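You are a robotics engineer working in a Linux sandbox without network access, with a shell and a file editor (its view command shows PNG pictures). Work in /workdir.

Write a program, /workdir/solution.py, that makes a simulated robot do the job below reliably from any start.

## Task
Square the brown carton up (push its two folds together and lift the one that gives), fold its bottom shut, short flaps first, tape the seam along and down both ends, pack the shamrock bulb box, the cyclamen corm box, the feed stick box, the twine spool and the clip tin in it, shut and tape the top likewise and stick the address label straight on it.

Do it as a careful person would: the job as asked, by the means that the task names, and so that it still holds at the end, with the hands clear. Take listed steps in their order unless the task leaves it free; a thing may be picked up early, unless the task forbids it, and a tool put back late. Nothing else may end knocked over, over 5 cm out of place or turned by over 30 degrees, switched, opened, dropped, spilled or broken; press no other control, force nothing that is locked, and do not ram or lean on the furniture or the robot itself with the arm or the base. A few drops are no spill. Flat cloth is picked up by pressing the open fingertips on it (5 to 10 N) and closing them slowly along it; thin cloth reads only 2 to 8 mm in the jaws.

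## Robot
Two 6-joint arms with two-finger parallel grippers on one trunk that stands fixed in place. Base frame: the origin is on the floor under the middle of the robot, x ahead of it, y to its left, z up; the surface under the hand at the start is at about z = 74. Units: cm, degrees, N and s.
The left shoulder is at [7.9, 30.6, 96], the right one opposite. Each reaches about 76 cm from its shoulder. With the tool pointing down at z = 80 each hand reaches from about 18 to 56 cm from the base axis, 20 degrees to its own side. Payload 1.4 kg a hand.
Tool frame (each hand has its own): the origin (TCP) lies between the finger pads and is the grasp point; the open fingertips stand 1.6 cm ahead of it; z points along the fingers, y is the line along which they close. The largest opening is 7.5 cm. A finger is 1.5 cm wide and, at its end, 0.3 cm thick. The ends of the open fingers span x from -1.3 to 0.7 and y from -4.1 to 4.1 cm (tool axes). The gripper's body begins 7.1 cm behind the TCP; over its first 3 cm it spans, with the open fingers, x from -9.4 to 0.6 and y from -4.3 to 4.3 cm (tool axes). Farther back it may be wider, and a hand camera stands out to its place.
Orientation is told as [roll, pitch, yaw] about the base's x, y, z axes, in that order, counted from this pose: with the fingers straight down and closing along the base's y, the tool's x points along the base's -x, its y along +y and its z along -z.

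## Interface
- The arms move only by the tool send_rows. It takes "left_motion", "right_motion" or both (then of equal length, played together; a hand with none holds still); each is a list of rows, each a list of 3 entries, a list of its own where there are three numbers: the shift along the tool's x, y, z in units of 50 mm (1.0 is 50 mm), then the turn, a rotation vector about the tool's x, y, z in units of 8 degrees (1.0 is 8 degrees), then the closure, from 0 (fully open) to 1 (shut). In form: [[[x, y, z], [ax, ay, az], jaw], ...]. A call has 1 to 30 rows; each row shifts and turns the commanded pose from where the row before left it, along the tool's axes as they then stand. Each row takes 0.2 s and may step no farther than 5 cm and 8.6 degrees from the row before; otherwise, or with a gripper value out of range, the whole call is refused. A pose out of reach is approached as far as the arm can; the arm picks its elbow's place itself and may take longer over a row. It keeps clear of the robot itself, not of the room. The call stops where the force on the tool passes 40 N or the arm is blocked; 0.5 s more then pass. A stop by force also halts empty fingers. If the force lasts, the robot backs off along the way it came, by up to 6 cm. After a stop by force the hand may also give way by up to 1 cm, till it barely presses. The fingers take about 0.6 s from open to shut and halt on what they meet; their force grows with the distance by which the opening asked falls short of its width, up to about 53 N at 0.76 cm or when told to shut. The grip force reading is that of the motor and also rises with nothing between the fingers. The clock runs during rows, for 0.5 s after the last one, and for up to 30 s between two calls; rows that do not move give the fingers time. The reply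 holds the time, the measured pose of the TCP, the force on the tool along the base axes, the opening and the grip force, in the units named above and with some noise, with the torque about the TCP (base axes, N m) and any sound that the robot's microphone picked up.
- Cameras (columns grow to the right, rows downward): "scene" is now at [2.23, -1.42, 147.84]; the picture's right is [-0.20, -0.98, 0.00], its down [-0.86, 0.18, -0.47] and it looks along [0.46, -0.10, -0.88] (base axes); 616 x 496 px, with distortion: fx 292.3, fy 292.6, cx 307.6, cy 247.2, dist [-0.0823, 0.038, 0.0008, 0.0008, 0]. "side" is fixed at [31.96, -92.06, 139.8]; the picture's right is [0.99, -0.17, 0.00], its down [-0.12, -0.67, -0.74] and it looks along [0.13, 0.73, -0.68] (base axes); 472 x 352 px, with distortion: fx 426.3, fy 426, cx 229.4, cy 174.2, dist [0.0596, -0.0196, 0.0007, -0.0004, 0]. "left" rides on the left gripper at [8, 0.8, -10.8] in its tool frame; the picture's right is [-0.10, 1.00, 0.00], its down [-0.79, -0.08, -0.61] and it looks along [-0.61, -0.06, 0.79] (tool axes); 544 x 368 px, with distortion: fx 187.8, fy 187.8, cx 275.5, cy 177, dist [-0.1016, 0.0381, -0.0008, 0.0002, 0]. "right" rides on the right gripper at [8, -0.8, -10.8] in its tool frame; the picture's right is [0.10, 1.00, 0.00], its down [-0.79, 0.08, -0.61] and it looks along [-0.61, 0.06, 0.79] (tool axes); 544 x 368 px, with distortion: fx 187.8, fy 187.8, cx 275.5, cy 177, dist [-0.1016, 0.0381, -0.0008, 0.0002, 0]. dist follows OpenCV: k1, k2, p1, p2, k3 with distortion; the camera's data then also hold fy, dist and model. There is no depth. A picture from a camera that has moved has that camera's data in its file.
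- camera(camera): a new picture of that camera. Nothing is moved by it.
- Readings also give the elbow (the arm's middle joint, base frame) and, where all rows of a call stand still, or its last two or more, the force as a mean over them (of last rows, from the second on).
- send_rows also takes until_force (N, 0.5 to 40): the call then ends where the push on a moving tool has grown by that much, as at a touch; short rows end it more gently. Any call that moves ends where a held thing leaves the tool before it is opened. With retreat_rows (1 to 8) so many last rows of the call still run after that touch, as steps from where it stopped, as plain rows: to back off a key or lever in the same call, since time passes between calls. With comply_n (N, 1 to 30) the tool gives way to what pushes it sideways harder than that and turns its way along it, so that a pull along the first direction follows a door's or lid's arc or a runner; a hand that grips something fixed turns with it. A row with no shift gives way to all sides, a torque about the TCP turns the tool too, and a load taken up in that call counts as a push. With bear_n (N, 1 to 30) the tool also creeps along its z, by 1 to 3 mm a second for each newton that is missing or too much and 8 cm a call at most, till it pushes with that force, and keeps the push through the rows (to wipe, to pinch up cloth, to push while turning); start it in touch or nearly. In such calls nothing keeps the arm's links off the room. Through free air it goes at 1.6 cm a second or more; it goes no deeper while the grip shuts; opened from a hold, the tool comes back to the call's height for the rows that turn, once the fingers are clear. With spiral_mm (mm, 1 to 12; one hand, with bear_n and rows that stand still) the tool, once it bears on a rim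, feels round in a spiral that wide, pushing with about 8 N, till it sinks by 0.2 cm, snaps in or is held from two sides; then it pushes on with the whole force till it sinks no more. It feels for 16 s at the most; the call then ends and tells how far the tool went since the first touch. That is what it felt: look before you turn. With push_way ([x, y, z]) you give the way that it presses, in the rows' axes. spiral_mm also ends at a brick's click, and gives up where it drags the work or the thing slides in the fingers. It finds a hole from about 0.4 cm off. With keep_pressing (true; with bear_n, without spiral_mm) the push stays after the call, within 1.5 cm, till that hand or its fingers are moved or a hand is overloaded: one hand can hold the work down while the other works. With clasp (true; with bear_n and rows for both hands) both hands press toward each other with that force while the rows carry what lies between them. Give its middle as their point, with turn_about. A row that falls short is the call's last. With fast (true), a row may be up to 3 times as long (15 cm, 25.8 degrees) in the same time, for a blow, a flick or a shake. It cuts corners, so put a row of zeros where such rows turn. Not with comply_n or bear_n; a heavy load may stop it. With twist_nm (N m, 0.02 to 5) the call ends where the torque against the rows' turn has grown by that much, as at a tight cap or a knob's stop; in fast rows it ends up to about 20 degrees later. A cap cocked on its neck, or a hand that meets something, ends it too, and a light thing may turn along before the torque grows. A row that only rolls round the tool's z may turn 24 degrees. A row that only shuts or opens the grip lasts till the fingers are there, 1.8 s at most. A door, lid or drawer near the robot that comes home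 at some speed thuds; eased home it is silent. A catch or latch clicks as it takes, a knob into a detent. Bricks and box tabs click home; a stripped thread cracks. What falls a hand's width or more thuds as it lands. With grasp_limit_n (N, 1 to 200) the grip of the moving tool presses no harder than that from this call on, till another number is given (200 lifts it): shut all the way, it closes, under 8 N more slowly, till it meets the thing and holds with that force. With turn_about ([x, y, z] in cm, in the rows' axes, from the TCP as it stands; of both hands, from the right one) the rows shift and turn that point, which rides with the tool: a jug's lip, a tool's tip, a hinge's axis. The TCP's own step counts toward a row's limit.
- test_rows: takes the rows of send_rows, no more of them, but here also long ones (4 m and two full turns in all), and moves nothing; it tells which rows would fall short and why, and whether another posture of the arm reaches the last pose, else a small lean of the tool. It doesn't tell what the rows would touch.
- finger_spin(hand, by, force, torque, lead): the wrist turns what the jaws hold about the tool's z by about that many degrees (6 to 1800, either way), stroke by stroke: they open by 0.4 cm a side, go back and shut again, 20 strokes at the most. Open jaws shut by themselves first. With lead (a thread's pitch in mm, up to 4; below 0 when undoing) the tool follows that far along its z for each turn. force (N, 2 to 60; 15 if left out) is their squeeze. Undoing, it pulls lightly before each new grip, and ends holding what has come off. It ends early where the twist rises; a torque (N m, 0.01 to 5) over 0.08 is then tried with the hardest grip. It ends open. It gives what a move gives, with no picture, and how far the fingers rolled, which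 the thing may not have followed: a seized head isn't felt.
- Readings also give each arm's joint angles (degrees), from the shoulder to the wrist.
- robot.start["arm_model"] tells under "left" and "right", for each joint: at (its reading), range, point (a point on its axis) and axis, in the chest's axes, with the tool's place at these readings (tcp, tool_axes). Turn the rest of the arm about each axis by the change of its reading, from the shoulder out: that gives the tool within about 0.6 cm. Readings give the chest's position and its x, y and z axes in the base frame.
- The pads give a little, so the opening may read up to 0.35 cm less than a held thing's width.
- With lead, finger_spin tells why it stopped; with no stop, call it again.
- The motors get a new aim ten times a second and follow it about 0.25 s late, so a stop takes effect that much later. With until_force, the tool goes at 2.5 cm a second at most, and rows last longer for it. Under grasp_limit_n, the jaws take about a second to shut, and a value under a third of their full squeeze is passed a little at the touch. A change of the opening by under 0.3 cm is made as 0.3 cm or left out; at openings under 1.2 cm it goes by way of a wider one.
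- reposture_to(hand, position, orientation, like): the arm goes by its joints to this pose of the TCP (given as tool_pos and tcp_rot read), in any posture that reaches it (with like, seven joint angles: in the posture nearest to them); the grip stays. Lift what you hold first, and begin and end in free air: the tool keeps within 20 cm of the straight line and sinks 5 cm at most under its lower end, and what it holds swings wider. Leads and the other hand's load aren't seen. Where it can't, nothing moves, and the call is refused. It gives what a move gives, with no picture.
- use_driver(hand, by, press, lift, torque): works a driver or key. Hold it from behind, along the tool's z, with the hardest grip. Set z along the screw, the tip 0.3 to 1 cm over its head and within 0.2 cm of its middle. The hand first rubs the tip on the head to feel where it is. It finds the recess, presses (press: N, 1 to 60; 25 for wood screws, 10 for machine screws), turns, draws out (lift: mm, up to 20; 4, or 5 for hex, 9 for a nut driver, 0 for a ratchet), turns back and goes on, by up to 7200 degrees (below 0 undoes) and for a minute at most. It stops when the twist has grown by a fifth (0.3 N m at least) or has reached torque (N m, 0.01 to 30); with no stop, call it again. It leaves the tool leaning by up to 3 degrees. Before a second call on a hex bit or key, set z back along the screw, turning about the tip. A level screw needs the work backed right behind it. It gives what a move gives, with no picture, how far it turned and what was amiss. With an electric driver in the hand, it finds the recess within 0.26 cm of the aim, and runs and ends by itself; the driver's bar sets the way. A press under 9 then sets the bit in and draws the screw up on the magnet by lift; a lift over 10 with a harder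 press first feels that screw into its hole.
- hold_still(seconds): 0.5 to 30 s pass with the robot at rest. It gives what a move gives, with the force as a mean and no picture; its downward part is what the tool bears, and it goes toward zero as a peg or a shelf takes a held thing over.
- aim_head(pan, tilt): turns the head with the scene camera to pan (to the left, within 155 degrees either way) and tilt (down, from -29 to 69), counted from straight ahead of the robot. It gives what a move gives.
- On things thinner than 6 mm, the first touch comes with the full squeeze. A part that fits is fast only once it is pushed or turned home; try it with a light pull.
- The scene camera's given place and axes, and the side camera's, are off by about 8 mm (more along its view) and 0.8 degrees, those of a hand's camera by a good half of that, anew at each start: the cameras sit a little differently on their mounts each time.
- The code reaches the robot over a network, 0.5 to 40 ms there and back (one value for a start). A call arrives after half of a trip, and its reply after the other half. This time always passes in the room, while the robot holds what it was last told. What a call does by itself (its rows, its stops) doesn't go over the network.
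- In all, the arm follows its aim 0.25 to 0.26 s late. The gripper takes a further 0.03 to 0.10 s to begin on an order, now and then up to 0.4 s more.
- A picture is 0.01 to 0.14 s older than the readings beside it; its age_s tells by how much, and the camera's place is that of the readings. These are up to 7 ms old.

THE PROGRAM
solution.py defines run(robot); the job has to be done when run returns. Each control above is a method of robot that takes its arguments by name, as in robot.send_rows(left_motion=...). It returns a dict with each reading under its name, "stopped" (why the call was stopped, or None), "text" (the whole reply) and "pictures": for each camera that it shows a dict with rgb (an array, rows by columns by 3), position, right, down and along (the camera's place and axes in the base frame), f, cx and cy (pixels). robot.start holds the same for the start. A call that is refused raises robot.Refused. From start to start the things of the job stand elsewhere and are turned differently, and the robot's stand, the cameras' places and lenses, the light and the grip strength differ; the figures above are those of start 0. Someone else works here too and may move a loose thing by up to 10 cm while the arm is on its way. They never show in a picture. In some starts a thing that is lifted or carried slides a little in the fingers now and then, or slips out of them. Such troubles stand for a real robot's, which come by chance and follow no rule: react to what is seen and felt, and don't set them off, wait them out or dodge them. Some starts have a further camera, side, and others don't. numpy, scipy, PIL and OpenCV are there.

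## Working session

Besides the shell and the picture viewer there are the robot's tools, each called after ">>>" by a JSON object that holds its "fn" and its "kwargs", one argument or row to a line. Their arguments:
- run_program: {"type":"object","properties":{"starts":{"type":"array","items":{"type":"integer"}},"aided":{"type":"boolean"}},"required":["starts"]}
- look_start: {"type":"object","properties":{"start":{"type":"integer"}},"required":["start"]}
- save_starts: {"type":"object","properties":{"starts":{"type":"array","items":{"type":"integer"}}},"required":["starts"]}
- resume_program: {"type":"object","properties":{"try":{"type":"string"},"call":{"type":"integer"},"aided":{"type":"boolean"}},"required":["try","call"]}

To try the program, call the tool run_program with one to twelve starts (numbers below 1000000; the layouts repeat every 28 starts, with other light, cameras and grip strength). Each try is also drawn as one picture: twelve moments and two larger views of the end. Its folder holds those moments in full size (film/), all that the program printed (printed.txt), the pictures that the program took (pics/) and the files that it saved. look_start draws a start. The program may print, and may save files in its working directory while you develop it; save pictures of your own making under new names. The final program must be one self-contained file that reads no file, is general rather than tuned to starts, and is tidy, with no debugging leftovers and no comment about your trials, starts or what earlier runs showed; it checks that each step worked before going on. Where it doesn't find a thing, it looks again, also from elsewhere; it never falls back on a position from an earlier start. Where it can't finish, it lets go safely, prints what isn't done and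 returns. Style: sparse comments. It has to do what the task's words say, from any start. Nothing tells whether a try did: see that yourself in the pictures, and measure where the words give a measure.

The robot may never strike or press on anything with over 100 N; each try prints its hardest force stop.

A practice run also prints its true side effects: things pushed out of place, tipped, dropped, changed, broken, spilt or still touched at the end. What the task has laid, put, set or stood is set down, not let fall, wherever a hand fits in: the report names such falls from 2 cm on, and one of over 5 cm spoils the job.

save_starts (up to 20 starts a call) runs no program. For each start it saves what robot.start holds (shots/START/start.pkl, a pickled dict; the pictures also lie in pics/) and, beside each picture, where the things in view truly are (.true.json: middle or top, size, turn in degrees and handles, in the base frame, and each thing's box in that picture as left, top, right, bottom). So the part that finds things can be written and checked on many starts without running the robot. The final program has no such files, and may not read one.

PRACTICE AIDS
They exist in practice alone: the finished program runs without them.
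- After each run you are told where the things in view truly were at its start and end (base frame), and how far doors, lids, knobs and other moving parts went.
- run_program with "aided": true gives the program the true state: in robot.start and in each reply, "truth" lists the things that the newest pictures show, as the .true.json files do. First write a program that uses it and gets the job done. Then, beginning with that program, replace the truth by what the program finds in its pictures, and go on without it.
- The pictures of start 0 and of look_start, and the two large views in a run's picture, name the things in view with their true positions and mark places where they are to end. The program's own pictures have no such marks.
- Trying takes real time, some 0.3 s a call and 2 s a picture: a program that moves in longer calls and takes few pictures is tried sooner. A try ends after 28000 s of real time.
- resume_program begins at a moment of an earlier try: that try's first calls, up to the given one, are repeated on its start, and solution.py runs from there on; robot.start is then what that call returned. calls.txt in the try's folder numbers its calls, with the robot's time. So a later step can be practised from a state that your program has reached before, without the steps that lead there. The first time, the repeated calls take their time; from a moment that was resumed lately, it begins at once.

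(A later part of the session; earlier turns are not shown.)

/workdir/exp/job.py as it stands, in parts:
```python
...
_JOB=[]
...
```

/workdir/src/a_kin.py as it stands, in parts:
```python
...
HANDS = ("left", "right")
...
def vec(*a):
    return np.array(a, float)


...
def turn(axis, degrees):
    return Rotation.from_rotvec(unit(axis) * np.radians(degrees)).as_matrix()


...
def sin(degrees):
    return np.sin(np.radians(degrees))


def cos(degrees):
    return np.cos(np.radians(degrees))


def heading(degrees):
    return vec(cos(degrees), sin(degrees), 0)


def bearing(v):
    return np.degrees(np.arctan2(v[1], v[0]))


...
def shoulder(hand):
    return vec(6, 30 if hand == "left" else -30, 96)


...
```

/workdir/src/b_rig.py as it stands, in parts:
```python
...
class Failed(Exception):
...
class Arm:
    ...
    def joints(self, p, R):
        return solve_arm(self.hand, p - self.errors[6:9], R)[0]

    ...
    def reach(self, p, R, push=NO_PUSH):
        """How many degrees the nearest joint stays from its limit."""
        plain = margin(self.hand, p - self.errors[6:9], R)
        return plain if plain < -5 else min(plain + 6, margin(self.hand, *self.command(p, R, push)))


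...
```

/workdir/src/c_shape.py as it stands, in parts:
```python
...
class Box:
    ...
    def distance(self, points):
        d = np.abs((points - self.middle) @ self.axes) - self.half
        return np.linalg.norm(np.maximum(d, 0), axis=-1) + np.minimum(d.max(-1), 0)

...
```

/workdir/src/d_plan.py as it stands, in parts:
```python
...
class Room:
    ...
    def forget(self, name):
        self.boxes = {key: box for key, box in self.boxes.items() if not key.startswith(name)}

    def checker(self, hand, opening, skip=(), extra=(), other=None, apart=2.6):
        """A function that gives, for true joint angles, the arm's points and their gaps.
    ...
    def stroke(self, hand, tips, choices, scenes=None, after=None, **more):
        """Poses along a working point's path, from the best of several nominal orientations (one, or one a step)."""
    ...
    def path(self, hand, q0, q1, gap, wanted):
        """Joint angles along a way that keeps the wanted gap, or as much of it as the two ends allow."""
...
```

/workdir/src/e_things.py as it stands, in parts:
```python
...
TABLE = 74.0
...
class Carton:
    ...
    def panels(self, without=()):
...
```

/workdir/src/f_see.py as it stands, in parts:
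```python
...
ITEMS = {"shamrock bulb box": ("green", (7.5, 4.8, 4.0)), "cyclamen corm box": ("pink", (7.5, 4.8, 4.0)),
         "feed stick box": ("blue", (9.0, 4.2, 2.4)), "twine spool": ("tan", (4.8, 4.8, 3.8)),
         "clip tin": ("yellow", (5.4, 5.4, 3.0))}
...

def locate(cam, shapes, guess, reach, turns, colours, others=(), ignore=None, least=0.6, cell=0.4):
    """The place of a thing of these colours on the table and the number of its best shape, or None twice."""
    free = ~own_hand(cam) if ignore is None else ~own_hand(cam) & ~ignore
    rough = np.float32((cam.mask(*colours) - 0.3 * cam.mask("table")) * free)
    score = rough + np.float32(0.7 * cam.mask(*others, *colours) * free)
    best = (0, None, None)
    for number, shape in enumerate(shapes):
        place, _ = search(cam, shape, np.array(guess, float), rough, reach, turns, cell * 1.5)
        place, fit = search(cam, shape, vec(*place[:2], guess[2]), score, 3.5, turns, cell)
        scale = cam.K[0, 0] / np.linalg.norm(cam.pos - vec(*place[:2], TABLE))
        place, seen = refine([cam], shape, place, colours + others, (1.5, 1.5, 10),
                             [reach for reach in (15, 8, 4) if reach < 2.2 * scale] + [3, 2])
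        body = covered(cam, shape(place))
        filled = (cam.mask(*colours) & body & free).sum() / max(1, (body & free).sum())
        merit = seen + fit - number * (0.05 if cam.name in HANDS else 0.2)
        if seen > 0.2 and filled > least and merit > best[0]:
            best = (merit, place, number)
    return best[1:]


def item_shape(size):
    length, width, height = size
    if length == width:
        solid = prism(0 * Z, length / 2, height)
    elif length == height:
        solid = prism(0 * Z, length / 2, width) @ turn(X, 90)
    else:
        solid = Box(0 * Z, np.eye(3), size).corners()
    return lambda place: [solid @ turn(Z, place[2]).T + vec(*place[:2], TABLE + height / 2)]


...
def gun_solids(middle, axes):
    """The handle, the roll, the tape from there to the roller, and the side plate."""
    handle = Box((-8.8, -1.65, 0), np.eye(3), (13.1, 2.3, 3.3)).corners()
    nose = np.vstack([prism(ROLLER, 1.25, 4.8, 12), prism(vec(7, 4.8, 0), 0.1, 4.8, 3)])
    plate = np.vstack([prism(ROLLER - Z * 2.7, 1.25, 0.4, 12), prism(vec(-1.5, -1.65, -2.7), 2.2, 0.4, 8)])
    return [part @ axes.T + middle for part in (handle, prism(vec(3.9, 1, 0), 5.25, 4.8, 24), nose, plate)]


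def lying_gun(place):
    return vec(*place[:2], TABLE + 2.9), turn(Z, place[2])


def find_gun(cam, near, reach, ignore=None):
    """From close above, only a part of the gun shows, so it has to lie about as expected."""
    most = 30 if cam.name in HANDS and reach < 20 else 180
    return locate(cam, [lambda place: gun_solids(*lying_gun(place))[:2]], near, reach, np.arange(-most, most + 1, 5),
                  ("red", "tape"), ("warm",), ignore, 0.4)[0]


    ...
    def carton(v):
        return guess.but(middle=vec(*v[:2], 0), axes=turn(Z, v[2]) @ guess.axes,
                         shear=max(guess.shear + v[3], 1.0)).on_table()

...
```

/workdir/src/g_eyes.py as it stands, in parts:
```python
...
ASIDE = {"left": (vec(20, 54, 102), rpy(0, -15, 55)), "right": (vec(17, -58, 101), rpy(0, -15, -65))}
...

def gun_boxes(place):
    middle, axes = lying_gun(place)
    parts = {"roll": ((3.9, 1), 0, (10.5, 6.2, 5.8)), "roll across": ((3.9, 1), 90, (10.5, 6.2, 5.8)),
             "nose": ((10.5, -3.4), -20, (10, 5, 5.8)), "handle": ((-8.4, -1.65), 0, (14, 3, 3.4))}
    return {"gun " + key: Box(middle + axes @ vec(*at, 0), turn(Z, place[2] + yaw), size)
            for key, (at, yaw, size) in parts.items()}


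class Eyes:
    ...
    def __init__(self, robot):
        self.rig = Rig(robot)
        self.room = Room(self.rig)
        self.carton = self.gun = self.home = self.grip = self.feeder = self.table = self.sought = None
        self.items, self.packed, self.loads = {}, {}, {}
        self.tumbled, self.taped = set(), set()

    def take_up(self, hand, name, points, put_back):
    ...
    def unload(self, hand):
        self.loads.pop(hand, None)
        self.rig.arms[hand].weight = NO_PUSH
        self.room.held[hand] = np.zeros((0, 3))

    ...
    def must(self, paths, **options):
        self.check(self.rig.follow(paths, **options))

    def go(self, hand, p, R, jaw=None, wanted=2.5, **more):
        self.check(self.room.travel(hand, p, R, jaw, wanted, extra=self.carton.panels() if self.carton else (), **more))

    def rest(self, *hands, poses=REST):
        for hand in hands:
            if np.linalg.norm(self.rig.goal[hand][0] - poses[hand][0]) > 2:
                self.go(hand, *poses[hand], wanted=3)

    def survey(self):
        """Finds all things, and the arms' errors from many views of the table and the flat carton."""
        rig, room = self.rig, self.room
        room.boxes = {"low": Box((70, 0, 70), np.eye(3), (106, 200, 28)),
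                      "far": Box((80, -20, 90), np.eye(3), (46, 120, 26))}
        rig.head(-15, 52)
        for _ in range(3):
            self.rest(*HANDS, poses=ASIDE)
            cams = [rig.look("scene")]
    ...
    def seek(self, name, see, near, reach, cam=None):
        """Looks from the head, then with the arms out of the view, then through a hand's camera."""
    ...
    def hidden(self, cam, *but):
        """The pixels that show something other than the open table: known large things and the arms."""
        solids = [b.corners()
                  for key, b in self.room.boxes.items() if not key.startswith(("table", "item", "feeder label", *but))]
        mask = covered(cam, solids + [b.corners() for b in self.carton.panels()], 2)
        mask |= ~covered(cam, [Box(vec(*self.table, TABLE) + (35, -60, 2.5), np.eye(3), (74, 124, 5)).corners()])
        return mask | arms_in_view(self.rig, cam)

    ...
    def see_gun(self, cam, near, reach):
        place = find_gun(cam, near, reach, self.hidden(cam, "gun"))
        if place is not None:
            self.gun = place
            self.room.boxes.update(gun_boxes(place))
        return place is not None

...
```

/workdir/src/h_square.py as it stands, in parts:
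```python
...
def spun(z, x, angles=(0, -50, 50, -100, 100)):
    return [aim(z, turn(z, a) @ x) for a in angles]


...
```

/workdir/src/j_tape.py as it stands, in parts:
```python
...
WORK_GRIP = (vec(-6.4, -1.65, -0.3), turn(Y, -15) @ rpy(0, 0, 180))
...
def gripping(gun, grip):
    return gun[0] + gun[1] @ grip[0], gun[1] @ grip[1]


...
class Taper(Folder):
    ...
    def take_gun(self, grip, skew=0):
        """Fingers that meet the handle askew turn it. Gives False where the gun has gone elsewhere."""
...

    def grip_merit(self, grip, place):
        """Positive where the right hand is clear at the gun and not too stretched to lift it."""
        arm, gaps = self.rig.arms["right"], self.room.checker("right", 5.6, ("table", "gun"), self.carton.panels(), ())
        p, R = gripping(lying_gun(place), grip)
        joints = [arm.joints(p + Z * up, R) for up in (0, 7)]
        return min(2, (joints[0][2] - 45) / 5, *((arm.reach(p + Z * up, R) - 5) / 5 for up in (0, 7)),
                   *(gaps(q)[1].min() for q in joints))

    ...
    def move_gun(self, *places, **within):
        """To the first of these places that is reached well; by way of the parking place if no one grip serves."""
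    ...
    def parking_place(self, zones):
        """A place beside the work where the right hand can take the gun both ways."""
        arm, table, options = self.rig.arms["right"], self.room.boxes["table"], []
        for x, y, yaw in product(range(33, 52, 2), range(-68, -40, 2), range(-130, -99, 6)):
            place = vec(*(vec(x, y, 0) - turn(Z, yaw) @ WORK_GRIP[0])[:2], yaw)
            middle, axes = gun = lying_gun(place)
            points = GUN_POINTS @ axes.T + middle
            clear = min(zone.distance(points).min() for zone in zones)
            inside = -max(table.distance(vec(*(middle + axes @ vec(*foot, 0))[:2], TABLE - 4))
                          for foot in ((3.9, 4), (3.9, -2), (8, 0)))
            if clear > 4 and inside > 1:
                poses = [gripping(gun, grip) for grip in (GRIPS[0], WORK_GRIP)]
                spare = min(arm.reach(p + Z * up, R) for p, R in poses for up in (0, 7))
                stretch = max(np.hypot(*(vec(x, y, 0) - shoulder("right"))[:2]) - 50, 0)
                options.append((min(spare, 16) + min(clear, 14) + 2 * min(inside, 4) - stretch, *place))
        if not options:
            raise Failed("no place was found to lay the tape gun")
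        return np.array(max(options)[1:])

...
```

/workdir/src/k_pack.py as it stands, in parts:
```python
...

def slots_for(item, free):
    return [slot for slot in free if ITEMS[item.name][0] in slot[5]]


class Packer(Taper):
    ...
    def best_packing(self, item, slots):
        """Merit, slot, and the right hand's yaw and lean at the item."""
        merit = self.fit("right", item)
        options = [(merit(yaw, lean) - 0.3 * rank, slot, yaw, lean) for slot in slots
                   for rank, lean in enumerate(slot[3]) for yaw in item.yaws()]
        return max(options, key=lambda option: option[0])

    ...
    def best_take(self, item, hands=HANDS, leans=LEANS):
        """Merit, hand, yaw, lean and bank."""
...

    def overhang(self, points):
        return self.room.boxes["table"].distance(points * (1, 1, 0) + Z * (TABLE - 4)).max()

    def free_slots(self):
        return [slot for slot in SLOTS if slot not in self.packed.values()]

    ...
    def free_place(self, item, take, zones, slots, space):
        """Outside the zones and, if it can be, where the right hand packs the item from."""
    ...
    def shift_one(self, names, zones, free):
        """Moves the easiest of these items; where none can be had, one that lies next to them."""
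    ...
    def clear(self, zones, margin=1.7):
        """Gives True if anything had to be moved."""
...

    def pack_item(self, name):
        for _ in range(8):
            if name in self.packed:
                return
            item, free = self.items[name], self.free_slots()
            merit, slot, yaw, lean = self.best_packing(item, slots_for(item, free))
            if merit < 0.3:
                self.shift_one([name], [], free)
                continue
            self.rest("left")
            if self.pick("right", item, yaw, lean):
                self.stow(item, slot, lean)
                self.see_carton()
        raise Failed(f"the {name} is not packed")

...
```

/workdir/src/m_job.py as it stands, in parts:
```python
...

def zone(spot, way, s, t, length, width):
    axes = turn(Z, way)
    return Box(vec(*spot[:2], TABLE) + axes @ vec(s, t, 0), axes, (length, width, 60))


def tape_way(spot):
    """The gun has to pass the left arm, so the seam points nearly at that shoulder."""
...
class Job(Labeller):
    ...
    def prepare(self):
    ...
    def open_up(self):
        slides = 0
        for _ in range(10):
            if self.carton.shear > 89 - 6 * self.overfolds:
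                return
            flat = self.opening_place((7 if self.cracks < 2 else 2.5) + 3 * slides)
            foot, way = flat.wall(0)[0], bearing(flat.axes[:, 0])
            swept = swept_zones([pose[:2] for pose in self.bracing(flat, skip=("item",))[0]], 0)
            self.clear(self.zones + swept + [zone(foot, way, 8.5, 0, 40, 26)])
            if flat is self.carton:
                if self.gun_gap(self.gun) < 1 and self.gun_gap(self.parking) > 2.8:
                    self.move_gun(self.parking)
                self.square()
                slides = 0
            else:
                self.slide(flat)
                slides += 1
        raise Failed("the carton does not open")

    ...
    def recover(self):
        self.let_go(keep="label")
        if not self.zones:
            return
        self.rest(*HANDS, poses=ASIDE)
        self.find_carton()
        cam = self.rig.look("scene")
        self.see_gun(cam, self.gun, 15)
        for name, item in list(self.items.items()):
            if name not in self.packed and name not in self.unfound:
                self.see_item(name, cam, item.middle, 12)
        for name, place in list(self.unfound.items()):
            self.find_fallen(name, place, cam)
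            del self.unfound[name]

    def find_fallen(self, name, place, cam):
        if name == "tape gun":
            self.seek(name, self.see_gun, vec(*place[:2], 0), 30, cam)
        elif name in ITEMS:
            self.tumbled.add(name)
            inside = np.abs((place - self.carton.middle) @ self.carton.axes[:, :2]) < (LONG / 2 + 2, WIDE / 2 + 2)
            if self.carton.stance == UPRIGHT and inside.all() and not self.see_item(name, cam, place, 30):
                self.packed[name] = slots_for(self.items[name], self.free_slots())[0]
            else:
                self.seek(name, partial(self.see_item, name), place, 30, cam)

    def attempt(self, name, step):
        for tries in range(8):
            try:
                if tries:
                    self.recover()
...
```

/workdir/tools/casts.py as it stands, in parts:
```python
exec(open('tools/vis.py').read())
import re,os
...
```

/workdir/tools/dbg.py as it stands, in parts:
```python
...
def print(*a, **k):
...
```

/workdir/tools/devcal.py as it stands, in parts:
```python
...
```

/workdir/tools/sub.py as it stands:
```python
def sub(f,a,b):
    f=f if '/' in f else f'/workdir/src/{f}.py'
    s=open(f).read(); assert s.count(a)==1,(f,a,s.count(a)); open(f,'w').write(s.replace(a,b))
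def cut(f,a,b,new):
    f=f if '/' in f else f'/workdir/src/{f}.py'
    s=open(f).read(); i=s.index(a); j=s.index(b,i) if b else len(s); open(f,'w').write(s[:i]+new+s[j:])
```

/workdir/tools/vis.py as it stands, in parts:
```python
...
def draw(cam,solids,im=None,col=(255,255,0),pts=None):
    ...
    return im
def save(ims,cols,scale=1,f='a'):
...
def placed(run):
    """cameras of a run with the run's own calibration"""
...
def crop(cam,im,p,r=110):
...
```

```bash
cd /workdir && cp -r src old/src26 && grep -n "find_gun\|see_gun" exp/job.py tools/*.py | cut -c1-160; python3 - <<'E'
import sys; sys.path.insert(0,'tools')
from sub import *
sub('f_see','''def lying_gun(place):
    return vec(*place[:2], TABLE + 2.9), turn(Z, place[2])


def find_gun(cam, near, reach, ignore=None):
    """From close above, only a part of the gun shows, so it has to lie about as expected."""
    most = 30 if cam.name in HANDS and reach < 20 else 180
    return locate(cam, [lambda place: gun_solids(*lying_gun(place))[:2]], near, reach, np.arange(-most, most + 1, 5),
                  ("red", "tape"), ("warm",), ignore, 0.4)[0]
''','''def lying_gun(place, edge=0):
    """Flat on its side plate or, after a fall, on its upper or lower edge."""
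    height, pitch, roll = ((2.9, 0, 0), (4.85, 20, -90), (4.6, 7, 90))[edge]
    return vec(*place[:2], TABLE + height), turn(Z, place[2]) @ turn(Y, -pitch) @ turn(X, roll)


def find_gun(cam, near, reach, ignore=None, tumbled=False):
    """From close above, only a part of the gun shows, so it has to lie about as expected."""
    def shape(edge, place):
        return gun_solids(*lying_gun(place, edge))[:3 if edge else 2]

    most = 30 if cam.name in HANDS and reach < 20 else 180
    return locate(cam, [partial(shape, edge) for edge in range(3 if tumbled else 1)], near, reach,
                  np.arange(-most, most + 1, 5), ("red", "tape"), ("warm",), ignore, 0.4)
''')
E
cat > /tmp/t.py <<'E'
exec(open('tools/vis.py').read())
_s=open('src/f_see.py').read(); _s=_s[_s.index('def locate'):_s.index('def item_shape')].replace("        if seen > 0.2","        LOG.append((number,np.round(place),round(seen,2),round(float(fit),2),round(filled,2)))\n        if seen > 0.2"); exec(_s)
ims=[]
for run,first,last in [('128_start1038',243,254),('128_start1038',524,534),('128_start181',220,228),('123_start184',494,502),('122_start155',543,551),('118_start52',215,223),('116_start50',535,544),('116_start38',495,503),('104_start11',530,538),('108_start12',572,580)]:
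    rig,cams=placed(run)
    cs=[c for c in cams if first<=c.n<=last and c.name!='left']
    for c in (cs if '1038' in run else cs[-2:]):
        LOG=[]
        place,edge=find_gun(c,vec(49,-58,0),30,None,True)
        print(run,c.n,c.name,place,edge,'|',*[f'{l[1]} {l[2]}+{l[3]} f{l[4]};' for l in LOG])
        if place is not None and '1038' in run: ims.append(crop(c,draw(c,gun_solids(*lying_gun(place,edge))),vec(*place[:2],78),90))
save(ims,5,1.5)
E
time python3 /tmp/t.py
```

```text
exp/job.py:65:_spy(Eyes,'see_gun',lambda job,r,cam,*a: print(f"#{Proxy.me.n} SEE gun by {cam.name}: {job.gun.round(1) if r else 'NOT FOUND'}"+_tt('red tape gun'
tools/dry2.py:38:    def see_gun(s,*a): return True
128_start1038 243 scene None None | [ 55. -49. -45.] 0.07+0.53 f0.19; [ 54. -49. 133.] 0.27+0.73 f0.28; [ 62. -55. 132.] 0.1+0.54 f0.22;
128_start1038 248 scene [ 61.41 -59.65 -66.48] 1 | [ 64. -59. -63.] 0.45+0.78 f0.38; [ 61. -60. -66.] 0.63+1.12 f0.44; [ 63. -60. -62.] 0.42+1.0 f0.45;
128_start1038 249 scene [ 61.41 -59.66 -66.5 ] 1 | [ 64. -59. -63.] 0.47+0.77 f0.38; [ 61. -60. -67.] 0.63+1.12 f0.44; [ 63. -60. -61.] 0.43+1.01 f0.44;
128_start1038 250 scene [ 61.42 -59.66 -66.49] 1 | [ 64. -59. -63.] 0.45+0.77 f0.38; [ 61. -60. -66.] 0.63+1.12 f0.44; [ 63. -60. -61.] 0.42+1.01 f0.44;
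128_start1038 252 right None None | [ 64. -56. -51.] 0.32+0.68 f0.34; [ 55. -53. 149.] 0.28+0.7 f0.27; [ 64. -59. -56.] 0.33+0.7 f0.35;
128_start1038 254 right [ 63.66 -59.29 -60.12] 2 | [ 79. -78. -67.] 0.13+0.64 f0.32; [ 61. -58. -67.] 0.39+0.81 f0.36; [ 64. -59. -60.] 0.34+0.86 f0.42;
128_start1038 524 right None None | [ 64. -62. -70.] 0.11+1.03 f0.82; [ 59. -65. -14.] 0.03+0.69 f0.17; [  76.  -79. -109.] 0.01+0.51 f0.37;
128_start1038 525 scene None None | [ 59. -54. 107.] 0.19+0.63 f0.25; [ 55. -49. 131.] 0.33+0.86 f0.35; [ 63. -59. 117.] 0.23+0.66 f0.25;
128_start1038 528 scene [ 61.4  -59.63 -66.44] 1 | [ 64. -58. -62.] 0.49+0.78 f0.39; [ 61. -60. -66.] 0.63+1.15 f0.47; [ 63. -59. -61.] 0.43+1.03 f0.46;
128_start1038 530 right None None | [ 65. -58. -54.] 0.37+0.7 f0.35; [ 56. -53. 143.] 0.3+0.73 f0.27; [ 64. -59. -58.] 0.34+0.77 f0.34;
128_start1038 532 right [ 62.03 -59.72 -66.15] 1 | [ 78. -83. -77.] 0.19+0.76 f0.35; [ 62. -60. -66.] 0.48+0.96 f0.42; [ 64. -59. -61.] 0.36+0.9 f0.44;
128_start1038 534 right None None | [ 64. -55. -47.] 0.28+0.55 f0.22; [ 53. -53. 159.] 0.25+0.58 f0.18; [ 65. -59. -53.] 0.35+0.61 f0.23;
128_start181 222 scene None None | [  43.  -64. -125.] 0.26+0.48 f0.18; [ 41. -59. 100.] 0.13+0.51 f0.21; [  40.  -67. -130.] 0.26+0.47 f0.19;
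128_start181 228 scene [  41.25  -68.06 -121.13] 0 | [  41.  -68. -121.] 0.73+1.38 f0.71; [ 43. -71. 148.] 0.26+0.92 f0.57; [  40.  -66. -130.] 0.5+1.29 f0.63;
123_start184 497 scene None None | [  41.  -66. -116.] 0.28+0.54 f0.22; [ 38. -60.  99.] 0.17+0.56 f0.25; [  37.  -69. -125.] 0.27+0.48 f0.21;
122_start155 549 scene [ 48.58 -59.66 -98.42] 0 | [ 49. -60. -98.] 0.72+1.41 f0.75; [ 45. -64.  57.] 0.25+0.98 f0.56; [  47.  -57. -105.] 0.51+1.22 f0.68;
122_start155 550 scene [ 48.61 -59.66 -98.3 ] 0 | [ 49. -60. -98.] 0.73+1.42 f0.75; [ 45. -64.  58.] 0.25+0.98 f0.56; [  47.  -57. -106.] 0.51+1.23 f0.68;Traceback (most recent call last):
  File "/tmp/t.py", line 5, in <module>
    rig,cams=placed(run)
             ~~~~~~^^^^^
  File "<string>", line 87, in placed
  File "<string>", line 33, in replay
  File "<string>", line 20, in records
FileNotFoundError: [Errno 2] No such file or directory: '/workdir/runs/118_start52/rec.pkl'

real	0m52.921s
user	0m49.747s
sys	0m3.130s
```

```bash
cd /workdir && python3 - <<'E'
import sys; sys.path.insert(0,'tools')
from sub import *
sub('g_eyes','''def gun_boxes(place):
    middle, axes = lying_gun(place)
''','''def gun_boxes(place, edge=0):
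    middle, axes = lying_gun(place, edge)
''')
sub('g_eyes','turn(Z, place[2] + yaw), size)','axes @ turn(Z, yaw), size)')
sub('g_eyes','''        place = find_gun(cam, near, reach, self.hidden(cam, "gun"))
        if place is not None:
            self.gun = place
            self.room.boxes.update(gun_boxes(place))
''','''        place, edge = find_gun(cam, near, reach, self.hidden(cam, "gun"), "tape gun" in self.tumbled)
        if place is not None:
            self.gun, self.gun_edge = place, edge
            self.room.boxes.update(gun_boxes(place, edge))
''')
sub('g_eyes','''        self.tumbled, self.taped = set(), set()
''','''        self.tumbled, self.taped, self.gun_edge = set(), set(), 0
''')
sub('f_see','("warm",), ignore, 0.4)','("warm",), ignore, 0.38)')
sub('j_tape','''    def grip_merit(self''','''    def tip_gun(self):
        """Tips the gun from its edge back onto its side plate."""
        middle, axes = lying_gun(self.gun, self.gun_edge)
        top, way = middle + axes @ vec(3.9, 1, 0) + Z * 3, -axes[:, 2]
        if self.overhang(top + way * 9) > 0:
            raise Failed("the tape gun would tip off the table")
        out = heading(bearing(top - shoulder("right")))
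        choices = [R for lean in (20, 45, 70) for R in spun(out * sin(lean) - Z * cos(lean), -Z, (0, 60, -60))]
        start, end = self.room.stroke("right", [top - way * 6.5, top + way * 4], choices, stiff=(0.6, 0.6, 0.3),
                                      other=())
        self.go("right", start[0] + Z * 6, start[1], 1)
        self.must({"right": [start, end, (end[0] + Z * 6,)]}, step=0.6)
        self.room.forget("gun")
        self.gun = self.gun + way * 7
        self.rest("right", poses=ASIDE)

    def grip_merit(self''')
sub('k_pack','''    def overhang(self, points):
        return self.room.boxes["table"].distance(points * (1, 1, 0) + Z * (TABLE - 4)).max()

''','')
sub('g_eyes','''    def survey(self):''','''    def overhang(self, points):
        return self.room.boxes["table"].distance(points * (1, 1, 0) + Z * (TABLE - 4)).max()

    def survey(self):''')
sub('j_tape','''        arm, table, options = self.rig.arms["right"], self.room.boxes["table"], []''','''        arm, options = self.rig.arms["right"], []''')
sub('j_tape','''            inside = -max(table.distance(vec(*(middle + axes @ vec(*foot, 0))[:2], TABLE - 4))
                          for foot in ((3.9, 4), (3.9, -2), (8, 0)))
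''','''            inside = -self.overhang(middle + np.array([(3.9, 4, 0), (3.9, -2, 0), (8, 0, 0)]) @ axes.T)
''')
sub('m_job','''        self.see_gun(cam, self.gun, 15)
''','''        if "tape gun" not in self.unfound:
            self.see_gun(cam, self.gun, 15)
''')
sub('m_job','''        if name == "tape gun":
            self.seek(name, self.see_gun, vec(*place[:2], 0), 30, cam)
        elif name in ITEMS:
            self.tumbled.add(name)
''','''        self.tumbled.add(name)
        if name == "tape gun":
            self.seek(name, self.see_gun, vec(*place[:2], 0), 30, cam)
            if self.gun_edge:
                self.tip_gun()
                self.seek(name, self.see_gun, self.gun, 25)
            if self.gun_edge:
                raise Failed("the tape gun stands on edge")
            self.tumbled.remove(name)
        elif name in ITEMS:
''')
sub('k_pack','''        for _ in range(8):
            if name in self.packed:
                return
            item, free = self.items[name], self.free_slots()
            merit, slot, yaw, lean = self.best_packing(item, slots_for(item, free))
            if merit < 0.3:
                self.shift_one([name], [], free)
''','''        for _ in range(10):
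            if name in self.packed:
                return
            item, free = self.items[name], self.free_slots()
            merit, slot, yaw, lean = self.best_packing(item, slots_for(item, free))
            if merit < 0.3:
                self.make_way(item, slots_for(item, free))
                self.shift_one([name], [], free)
''')
sub('k_pack','''    def pack_item(self, name):''','''    def make_way(self, item, slots):
        """Where other items fill all places that this one could be packed from, clears the best of these places."""
        take, boxes = self.best_take(item), self.room.boxes
        if take[0] < 0.2:
            return
        there = self.free_place(item, take, [], slots, 2.1)
        if there is None or self.best_packing(there, slots)[0] < 0.4:
            self.room.forget("item")
            there = self.free_place(item, take, [], slots, 2.1)
            self.room.boxes = boxes
            if there:
                self.clear([zone(there.middle, there.yaw, 0, 0, 9, 10)])

    def pack_item(self, name):''')
z='''def zone(spot, way, s, t, length, width):
    axes = turn(Z, way)
    return Box(vec(*spot[:2], TABLE) + axes @ vec(s, t, 0), axes, (length, width, 60))


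'''
sub('m_job',z,'')
sub('k_pack','def slots_for(',z+'def slots_for(')
E
cat tools/mk.sh; ls runs/128_start1038/state*.pkl runs/128_start180/state*.pkl | tr '\n' ' '; sed -n 1,200p exp/job.py | cut -c1-260
```

```text
#!/bin/bash
# usage: mk.sh experiment.py [run_dir call]  -> solution.py = src/* + dbg + experiment (+ replay)
cd /workdir
cat src/*.py tools/devcal.py tools/dbg.py $1 > solution.py
SRC=None; N=0
if [ -n "$2" ]; then SRC="'$(ls -d /workdir/runs/$2*)'"; N=$3; fi
cat >> solution.py <<X

_run = run
def run(robot):
    try: _run(Proxy(robot, $SRC, $N))
    except Exception: print(_tb.format_exc())
X
python3 -m py_compile solution.py
runs/128_start1038/state0.pkl runs/128_start1038/state114.pkl runs/128_start1038/state151.pkl runs/128_start1038/state169.pkl runs/128_start1038/state255.pkl runs/128_start1038/state324.pkl runs/128_start1038/state47.pkl runs/128_start1038/state503.pkl runs/128_start1038/state520.pkl runs/128_start180/state0.pkl runs/128_start180/state104.pkl runs/128_start180/state141.pkl runs/128_start180/state159.pkl runs/128_start180/state236.pkl runs/128_start180/state314.pkl runs/128_start180/state47.pkl 
import sys as _sys
_KINDS={c.__name__:c for c in (Box,Carton,Item,Arm)}
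def _plain(o):
    if type(o).__name__ in _KINDS: return {'__kind':type(o).__name__,**{k:_plain(v) for k,v in vars(o).items()}}
    if isinstance(o,dict): return {k:_plain(v) for k,v in o.items()}
    if type(o) in (list,tuple): return type(o)(_plain(v) for v in o)
    return o
def _live(o):
    if isinstance(o,dict) and '__kind' in o:
        x=object.__new__(_KINDS[o['__kind']]); x.__dict__.update({k:_live(v) for k,v in o.items() if k!='__kind'}); return x
    if isinstance(o,dict): return {k:_live(v) for k,v in o.items()}
    if type(o) in (list,tuple): return type(o)(_live(v) for v in o)
    return o
def save_job(job,step):
    d=dict(v=2,step=step,job={k:v for k,v in vars(job).items() if k not in('rig','room')},rig={k:v for k,v in vars(job.rig).items() if k not in('robot','last')},room={k:v for k,v in vars(job.room).items() if k!='rig'})
    _pk.dump(_plain(d),open(f'state{Proxy.me.n}.pkl','wb'))
def load_job(job):
    import os,shutil,glob
    px=Proxy.me
    have=[int(os.path.basename(f)[5:-4]) for f in glob.glob(px.source+'/state*.pkl')]
    for k in have:
        if k<px.upto: shutil.copy(f'{px.source}/state{k}.pkl','.')
    have=[k for k in have if k<=px.upto]
    if not have: return 0
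    n=max(have); d=_live(_pk.load(open(f'{px.source}/state{n}.pkl','rb')))
    for rec in px.old[1:n+1]:
        _pk.dump(rec,px.out)
        if rec[0]!='camera': job.rig.last=px.unpack(rec[2])
    px.n=n; px.newest=px.unpack(px.old[n][2])
    if n==px.upto: print("======== live from",n)
    vars(job).update({k:v for k,v in d["job"].items() if k!="cam"}); vars(job.rig).update(d['rig']); vars(job.room).update(d['room'])
    return d['step'] if 'v' in d else [0,1,2,3,3,4,5,6,7,7,8,9,10][d['step']]
def _where():
    f=_sys._getframe(2); names=[]
    while f and len(names)<3:
        n=f.f_code.co_name
        if n not in('follow','must','move','travel','<dictcomp>','<listcomp>','<genexpr>','run','roll','_w') and not n.startswith('_'): names.append(n)
        f=f.f_back
    return '<'.join(names[:2])
def _spy(cls,name,after):
    old=getattr(cls,name)
    def _w(self,*a,**k):
        r=old(self,*a,**k); after(self,r,*a,**k); return r
    setattr(cls,name,_w)
def _played(rig,r,tracks,options):
    t=f"#{Proxy.me.n} {rig.last['clock']:.0f}s {_where()}"
    for h in tracks:
        p,R=rig.pose(h)
        t+=f" | {h[0]} p{p.round(1)} e{(p-tracks[h][-1][0]).round(1)} a{np.linalg.norm(rotvec(R@tracks[h][-1][1].T)):.0f} F{rig.force(h).round(0)} o{rig.opening(h)}"
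    print(t)
_spy(Rig,'play',_played)
_track=track; _fits=[]
def track(*a):
    r=_track(*a); _fits.append(f'{r[1]:.2f}/{r[2]:.2f}'); return r
def _carton(job,r,*a,**k):
    print(f"#{Proxy.me.n} SEE {_where()} carton {r.middle.round(1)} way {bearing(r.axes[:,0]):.1f} shear {r.shear:.0f} fits {' '.join(_fits)}"); _fits.clear()
    if any('carton' in t['name'] and 'inside' not in t['name'] for t in Proxy.me.newest.get('truth',[])): true_carton(r)
_spy(Eyes,'see_carton',_carton)
def _tt(name):
    t=T(name); return '' if not t else f" TRUE {t.get('centre',t.get('top'))} y{t.get('yaw')} t{t.get('tilt')}"
def _item(job,r,name,cam,*a):
    i=job.items.get(name); print(f"#{Proxy.me.n} SEE {name} by {cam.name}: "+(f"{i.middle.round(1)} y{i.yaw:.0f}" if r else 'NOT FOUND')+_tt(name))
_spy(Eyes,'see_item',_item)
_spy(Eyes,'see_gun',lambda job,r,cam,*a: print(f"#{Proxy.me.n} SEE gun by {cam.name}: {job.gun.round(1) if r else 'NOT FOUND'}"+_tt('red tape gun')))
_spy(Eyes,'see_feeder',lambda job,r,cam,*a: print(f"#{Proxy.me.n} SEE feeder by {cam.name}: {job.feeder.round(1) if r else 'NOT FOUND'}"+_tt('address label')))
_fl=find_label
def find_label(cam,pinch,way,*a):
    r=_fl(cam,pinch,way,*a); print(f"#{Proxy.me.n} SEE label expected {pinch.round(1)} {way:.1f}: "+(f"{r[0].round(1)} {r[1]:.1f}" if r else 'NOT FOUND')+_tt('address label')); return r
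_fr=find_roller
def find_roller(cam,middle,axes):
    r=_fr(cam,middle,axes); j=_JOB[0]; ex,ey,top=j.carton.frame(); F=np.column_stack([ex,ey,Z]); t=T('red tape gun')
    print(f"#{Proxy.me.n} SEE roller model {((middle+axes@ROLLER-top)@F).round(1)} seen {None if r is None else ((r-top)@F).round(1)} middle {((middle-top)@F).round(1)}"+(f" TRUE {((vec(*t['centre'])-top)@F).round(1)}" if t else '')); return r
_JOB=[]
_get=Proxy.__getattr__
def _loud(self,name):
    call=_get(self,name)
    def _c(**k):
        r=call(**k)
        if name!='camera':
            e=extra(r)
            if e or r.get('stopped'): print(f"     >> #{self.n}",r.get('stopped') or '',e[:300])
        return r
    return _c
Proxy.__getattr__=_loud
UPTO=99
def run(robot):
    job=Job(robot); _JOB.append(job); first=load_job(job) if robot.source else 0
    for i,(name,step) in enumerate(job.steps()):
        if i<first: continue
        if not job.loads: save_job(job,i)
        if i>=UPTO: break
        print(f"=== STEP {i} {name} at call {Proxy.me.n} clock {job.rig.last['clock']:.0f} cpu {_time.process_time():.0f}")
        if not job.attempt(name,step): print('=== GAVE UP',name); return
    print(f"=== DONE at call {Proxy.me.n} clock {job.rig.last['clock']:.0f}")
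```

```bash
cd /workdir && cat tools/mkm.sh; tools/mk.sh exp/job.py 128_start1038 240 && sed -i 's/^UPTO=99/UPTO=5/' solution.py
```

```text
#!/bin/bash
# usage: mkm.sh UPTO run:call ...  -> solution.py that resumes whichever of these matches robot.start
cd /workdir
U=$1; shift
cat src/*.py tools/devcal.py tools/dbg.py exp/job.py > solution.py
L=$(for a in "$@"; do echo -n "('/workdir/runs/${a%:*}',${a#*:}),"; done)
cat >> solution.py <<X

UPTO=$U
_run = run
def run(robot):
    def miss(c):
        with open(c[0]+'/rec.pkl','rb') as f:
            for _ in range(c[1]+1):
                r=_pk.load(f)
        r,s=r[2],robot.start
        if r['pictures']:
            k=list(r['pictures'])[0]
            return np.abs(cv2.imdecode(r['pictures'][k]['rgb'],1)/1.-s['pictures'][k]['rgb']).mean() if k in s.get('pictures',{}) else 1e3
        return sum(np.abs(np.array(r[h+'_tool_pos'])-s.get(h+'_tool_pos',0)).sum() for h in HANDS)*5
    try: _run(Proxy(robot, *min([$L],key=miss)))
    except Exception: print(_tb.format_exc())
X
python3 -m py_compile solution.py
```

>>> {"fn": "resume_program", "kwargs": {
  "try": "128_start1038",
  "call": 240,
  "aided": true
}}

```text
start 1038: the program ran to its end; ended at 680 s after 16 calls; force stops 0; side effects: none; picture: runs/129_start1038/film.png
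truly, at the start (base frame, cm): shamrock bulb box middle [59.7, 20.5, 76.0], turned 99.0 degrees; brown carton inside top [47.6, -21.7, 82.8], turned -97.0 degrees; cyclamen corm box middle [48.9, 2.1, 76.0], turned -167.0 degrees; feed stick box middle [55.7, 10.1, 75.2], turned -175.0 degrees; twine spool middle [55.4, -5.6, 75.9], turned -93.0 degrees; clip tin middle [71.7, 20.4, 75.5], turned -76.0 degrees; address label middle [67.8, -2.4, 81.5], turned -113.0 degrees; brown carton left bottom flap middle [43.5, -17.7, 74.9], turned to 0.0 degrees (shut 90.0, open 0.0); brown carton front bottom flap middle [42.7, -21.2, 74.2], turned to 0.0 degrees (shut 90.0, open 0.0); brown carton left wall middle [52.5, -18.8, 74.9], turned to 2.0 degrees (shut 90.0, open 0.0); brown carton back bottom flap middle [40.8, -38.0, 75.2], turned to 0.0 degrees (shut 90.0, open 0.0); spider plantlet middle [54.9, 58.3, 79.8], turned 90.0 degrees; brown carton right bottom flap middle [40.8, -41.6, 74.5], turned to -0.0 degrees (shut 90.0, open 0.0); brown carton back wall middle [50.1, -39.1, 75.2], turned to 178.0 degrees (shut 90.0, open 0.0); spider plantlet middle [61.9, 58.3, 79.8], turned 90.0 degrees; brown carton left top flap middle [61.4, -19.8, 74.9], turned to 0.0 degrees (shut 90.0, open 0.0)
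truly, at the end (base frame, cm): brown carton middle [36.8, -25.4, 87.6], turned -47.0 degrees; shamrock bulb box middle [59.7, 20.5, 76.0], turned 99.0 degrees; brown carton inside top [43.1, -19.4, 92.1], turned -47.0 degrees; cyclamen corm box middle [40.2, 4.8, 76.0], turned 180.0 degrees; feed stick box middle [50.0, 12.3, 75.2], turned -160.0 degrees; twine spool middle [37.2, 14.7, 75.9], turned -152.0 degrees; clip tin middle [71.7, 20.4, 75.5], turned -76.0 degrees; address label middle [67.8, -2.4, 81.5], turned -113.0 degrees; red tape gun middle [49.7, -63.8, 76.9], turned -92.0 degrees; spider plantlet middle [54.9, 58.3, 79.8], turned 90.0 degrees; brown carton front bottom flap middle [40.0, -22.4, 92.7], turned to 90.2 degrees (shut 90.0, open 0.0); brown carton front top flap middle [36.9, -25.3, 78.3], turned to 2.2 degrees (shut 90.0, open 0.0)
truly, parts that move: brown carton left bottom flap turns from 90 (shut) to 0 (open) degrees: 0 at the start, 0 to 132.3 on the way, 90 at the end; brown carton front bottom flap turns from 90 (shut) to 0 (open) degrees: 0 at the start, -1 to 90.3 on the way, 90.2 at the end; brown carton left wall turns from 90 (shut) to 0 (open) degrees: 2 at the start, 2 to 112 on the way, 91.8 at the end; brown carton back bottom flap turns from 90 (shut) to 0 (open) degrees: 0 at the start, 0 to 90.3 on the way, 90.3 at the end; brown carton right bottom flap turns from 90 (shut) to 0 (open) degrees: -0 at the start, -0 to 129.8 on the way, 90 at the end; brown carton back wall turns from 90 (shut) to 0 (open) degrees: 178 at the start, 45 to 178 on the way, 88.2 at the end; brown carton left top flap turns from 90 (shut) to 0 (open) degrees: 0 at the start, 0 to 0 on the way, -0 at the end; brown carton right wall turns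 from 90 (shut) to 0 (open) degrees: 2 at the start, 2 to 135 on the way, 91.8 at the end
```

```bash
cd /workdir && cat exp/job.py > exp/e34.py && cat >> exp/e34.py <<'E'
def run(robot):
    job=Job(robot); _JOB.append(job); job.prepare(); rig=job.rig
    for edge in (1,2):
        job.move_gun(job.parking)
        job.take_gun(WORK_GRIP)
        best=(-1e9,)
        gaps=job.room.checker('right',5,('table','gun'),job.carton.panels(),())
        for x,y,yaw in product(range(40,62,4),range(-70,-50,4),range(-180,180,20)):
            place=vec(x,y,yaw); m,a=lying_gun(place,edge); a=turn(heading(yaw),(14,-22)[edge-1])@a
            if job.overhang(np.array([m-a[:,0]*15,m+a[:,0]*14,m-a[:,2]*12]))>-1: continue
            p,R=gripping((m+Z*.5,a),WORK_GRIP); arm=rig.arms['right']
            s=min(min(arm.reach(p+Z*u,R) for u in (0,6))/5,gaps(arm.joints(p,R))[1].min(),arm.reach(p-R[:,2]*5,R)/5,(arm.joints(p,R)[2]-45)/5)
            if s>best[0]: best=(s,place,p,R)
        print('STAGE',edge,best[:2]); _,place,p,R=best
        job.go('right',p+Z*5,R); job.must({'right':[(p,)]},step=1); job.unload('right'); job.must({'right':[(p,),()]}); job.must({'right':[(p,R,.45)]})
        job.must({'right':[(p-R[:,2]*5,),(p-R[:,2]*6+Z*8,)]},step=1); job.room.boxes.update(gun_boxes(place,edge)); job.rest('right'); job.room.forget('gun')
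        job.unfound['tape gun']=p
        try: job.recover()
        except Failed as e: print('FAILED',e); return
E
tools/mk.sh exp/e34.py
```

```text
(no output)
```

>>> {"fn": "run_program", "kwargs": {
  "starts": [1038,1060],
  "aided": true
}}

```text
start 1038: the program ran to its end; ended at 141 s after 64 calls; force stops 0; side effects: none; picture: runs/130_start1038/film.png
truly, at the start (base frame, cm): shamrock bulb box middle [59.7, 20.5, 76.0], turned 99.0 degrees; brown carton inside top [47.6, -21.7, 82.8], turned -97.0 degrees; cyclamen corm box middle [48.9, 2.1, 76.0], turned -167.0 degrees; feed stick box middle [55.7, 10.1, 75.2], turned -175.0 degrees; twine spool middle [55.4, -5.6, 75.9], turned -93.0 degrees; clip tin middle [71.7, 20.4, 75.5], turned -76.0 degrees; address label middle [67.8, -2.4, 81.5], turned -113.0 degrees; brown carton left bottom flap middle [43.5, -17.7, 74.9], turned to 0.0 degrees (shut 90.0, open 0.0); brown carton front bottom flap middle [42.7, -21.2, 74.2], turned to 0.0 degrees (shut 90.0, open 0.0); brown carton left wall middle [52.5, -18.8, 74.9], turned to 2.0 degrees (shut 90.0, open 0.0); brown carton back bottom flap middle [40.8, -38.0, 75.2], turned to 0.0 degrees (shut 90.0, open 0.0); spider plantlet middle [54.9, 58.3, 79.8], turned 90.0 degrees; brown carton right bottom flap middle [40.8, -41.6, 74.5], turned to -0.0 degrees (shut 90.0, open 0.0); brown carton back wall middle [50.1, -39.1, 75.2], turned to 178.0 degrees (shut 90.0, open 0.0); spider plantlet middle [61.9, 58.3, 79.8], turned 90.0 degrees; brown carton left top flap middle [61.4, -19.8, 74.9], turned to 0.0 degrees (shut 90.0, open 0.0)
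truly, at the end (base frame, cm): brown carton middle [52.1, -22.2, 74.3], turned -97.0 degrees; shamrock bulb box middle [59.7, 20.5, 76.0], turned 99.0 degrees; brown carton inside top [47.6, -21.8, 83.0], turned -97.0 degrees; cyclamen corm box middle [48.9, 2.1, 76.0], turned -167.0 degrees; feed stick box middle [55.7, 10.1, 75.2], turned -175.0 degrees; twine spool middle [55.4, -5.6, 75.9], turned -93.0 degrees; clip tin middle [71.7, 20.4, 75.5], turned -76.0 degrees; address label middle [67.8, -2.4, 81.5], turned -113.0 degrees; red tape gun middle [46.9, -63.9, 76.9], turned -102.0 degrees; brown carton right wall middle [49.7, -42.6, 74.4], turned to 2.0 degrees (shut 90.0, open 0.0); brown carton right bottom flap middle [40.8, -41.6, 74.4], turned to 0.0 degrees (shut 90.0, open 0.0); brown carton right top flap middle [58.7, -43.6, 74.4], turned to 0.0 degrees (shut 90.0, open 0.0); brown carton back wall middle [50.1, -39.1, 75.1], turned to 178.0 degrees (shut 90.0, open 0.0); brown carton back bottom flap middle [40.8, -38.0, 75.1], turned to 0.1 degrees (shut 90.0, open 0.0); brown carton back top flap middle [59.4, -40.2, 75.1], turned to 0.1 degrees (shut 90.0, open 0.0); brown carton front bottom flap middle [42.7, -21.2, 74.3], turned to -0.0 degrees (shut 90.0, open 0.0)
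truly, parts that move: brown carton left bottom flap turns from 90 (shut) to 0 (open) degrees: 0 at the start, 0 to 0 on the way, 0 at the end; brown carton front bottom flap turns from 90 (shut) to 0 (open) degrees: 0 at the start, 0 to 0 on the way, -0 at the end; brown carton left wall turns from 90 (shut) to 0 (open) degrees: 2 at the start, 2 to 2 on the way, 2 at the end; brown carton back bottom flap turns from 90 (shut) to 0 (open) degrees: 0 at the start, 0 to 0.1 on the way, 0.1 at the end; brown carton right bottom flap turns from 90 (shut) to 0 (open) degrees: -0 at the start, -0 to -0 on the way, 0 at the end; brown carton back wall turns from 90 (shut) to 0 (open) degrees: 178 at the start, 178 to 178 on the way, 178 at the end; brown carton left top flap turns from 90 (shut) to 0 (open) degrees: 0 at the start, 0 to 0 on the way, 0 at the end; brown carton right wall turns from 90 (shut) to 0 (open) degrees: 2 at the start, 2 to 2 on the way, 2 at the end

start 1060: the program ran to its end; ended at 168 s after 73 calls; force stops 0; side effects: none; picture: runs/130_start1060/film.png
truly, at the start (base frame, cm): shamrock bulb box middle [26.9, 2.4, 76.0], turned 89.0 degrees; brown carton inside top [36.0, -20.8, 82.8], turned -92.0 degrees; cyclamen corm box middle [40.1, 0.9, 76.0], turned -140.0 degrees; feed stick box middle [40.1, 26.4, 75.2], turned -155.0 degrees; twine spool middle [37.2, 11.4, 75.9], turned -105.0 degrees; clip tin middle [25.1, 18.6, 75.5], turned 91.0 degrees; address label middle [52.7, 3.1, 81.5], turned -112.0 degrees; brown carton left bottom flap middle [31.6, -17.1, 74.9], turned to 0.0 degrees (shut 90.0, open 0.0); brown carton front bottom flap middle [31.1, -20.6, 74.2], turned to 0.0 degrees (shut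 90.0, open 0.0); brown carton left wall middle [40.6, -17.4, 74.9], turned to 2.0 degrees (shut 90.0, open 0.0); label feeder middle [55.1, 2.1, 77.7], turned -112.0 degrees; brown carton back bottom flap middle [30.6, -37.6, 75.2], turned to 0.0 degrees (shut 90.0, open 0.0); brown carton left top flap middle [49.6, -17.7, 74.9], turned to 0.0 degrees (shut 90.0, open 0.0); brown carton front top flap middle [49.9, -21.2, 74.2], turned to 0.0 degrees (shut 90.0, open 0.0); brown carton back wall middle [40.0, -37.9, 75.2], turned to 178.0 degrees (shut 90.0, open 0.0); brown carton right bottom flap middle [30.9, -41.1, 74.5], turned to -0.0 degrees (shut 90.0, open 0.0)
truly, at the end (base frame, cm): brown carton middle [40.5, -20.9, 74.2], turned -92.0 degrees; shamrock bulb box middle [26.9, 2.4, 76.0], turned 89.0 degrees; brown carton inside top [36.0, -20.8, 82.8], turned -92.0 degrees; cyclamen corm box middle [40.1, 0.9, 76.0], turned -140.0 degrees; feed stick box middle [40.1, 26.4, 75.2], turned -155.0 degrees; twine spool middle [37.2, 11.4, 75.9], turned -105.0 degrees; clip tin middle [25.1, 18.6, 75.5], turned 91.0 degrees; address label middle [52.7, 3.1, 81.5], turned -112.0 degrees; red tape gun middle [49.0, -67.8, 76.9], turned 34.0 degrees; brown carton right wall middle [39.9, -41.4, 74.5], turned to 2.0 degrees (shut 90.0, open 0.0); brown carton right top flap middle [48.9, -41.7, 74.5], turned to -0.0 degrees (shut 90.0, open 0.0); brown carton right bottom flap middle [30.9, -41.1, 74.5], turned to -0.0 degrees (shut 90.0, open 0.0); spider plantlet middle [39.9, 63.3, 79.8], turned 90.0 degrees; brown carton back wall middle [40.0, -37.9, 75.2], turned to 178.0 degrees (shut 90.0, open 0.0); brown carton back top flap middle [49.4, -38.2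, 75.2], turned to 0.0 degrees (shut 90.0, open 0.0); brown carton back bottom flap middle [30.6, -37.6, 75.2], turned to 0.0 degrees (shut 90.0, open 0.0)
truly, parts that move: brown carton left bottom flap turns from 90 (shut) to 0 (open) degrees: 0 at the start, 0 to 0 on the way, 0 at the end; brown carton front bottom flap turns from 90 (shut) to 0 (open) degrees: 0 at the start, 0 to 0 on the way, 0 at the end; brown carton left wall turns from 90 (shut) to 0 (open) degrees: 2 at the start, 2 to 2 on the way, 2 at the end; brown carton back bottom flap turns from 90 (shut) to 0 (open) degrees: 0 at the start, 0 to 0 on the way, 0 at the end; brown carton left top flap turns from 90 (shut) to 0 (open) degrees: 0 at the start, 0 to 0 on the way, 0 at the end; brown carton front top flap turns from 90 (shut) to 0 (open) degrees: 0 at the start, 0 to 0 on the way, 0 at the end; brown carton back wall turns from 90 (shut) to 0 (open) degrees: 178 at the start, 178 to 178 on the way, 178 at the end; brown carton right bottom flap turns from 90 (shut) to 0 (open) degrees: -0 at the start, -0 to -0 on the way, -0 at the end
```

```bash
cd /workdir && for r in runs/130*; do echo $r; grep -E "STAGE|SEE gun|tip_gun|FAILED|Error|>>|Failed" $r/log.txt | cut -c1-170; done
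```

```text
runs/130_start1038
#47 SEE gun by scene: [ 60.6 -68.4 -13.8]
#50 SEE gun by right: [ 60.9 -68.4 -12.7] TRUE [60.3, -68.3, 76.9] y-13.0 t0
#59 SEE gun by right: [ 47.6 -64.3 -99.8] TRUE [47.1, -64.2, 76.9] y-100.0 t0
#61 SEE gun by right: [  47.4  -63.8 -100.4] TRUE [47.1, -64.2, 76.9] y-100.0 t0
     >> #64 stopped in row 6 (right hand): the held thing left the tool; the commanded pose is now the measured one stopped in row 6 (right hand): the held thing left the
    raise Failed(f"the {self.loads[hand][0]} has slipped from the {hand} hand")
<run_path>.Failed: the tape gun has slipped from the right hand
runs/130_start1060
#48 SEE gun by scene: [ 43.9 -63.7  20.5] TRUE [43.4, -63.6, 76.9] y21.0 t0
#51 SEE gun by right: [ 43.8 -64.1  20.5] TRUE [43.4, -63.6, 76.9] y21.0 t0
#60 SEE gun by right: [  42.2  -68.4 -111.1] TRUE [41.3, -68.8, 76.9] y-112.0 t0
#62 SEE gun by right: [  42.2  -68.5 -111.7] TRUE [41.3, -68.8, 76.9] y-112.0 t0
STAGE 1 (np.float64(3.404287801769095), array([ 48., -62.,  80.]))
     >> #73 stopped in row 1 (right hand): the held thing left the tool; the commanded pose is now the measured one stopped in row 1 (right hand): the held thing left the
    raise Failed(f"a move was cut short: {self.rig.last['stopped'] or 'out of reach'}")
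<run_path>.Failed: a move was cut short: stopped in row 1 (right hand): the held thing left the tool; the commanded pose is now the measured one
```

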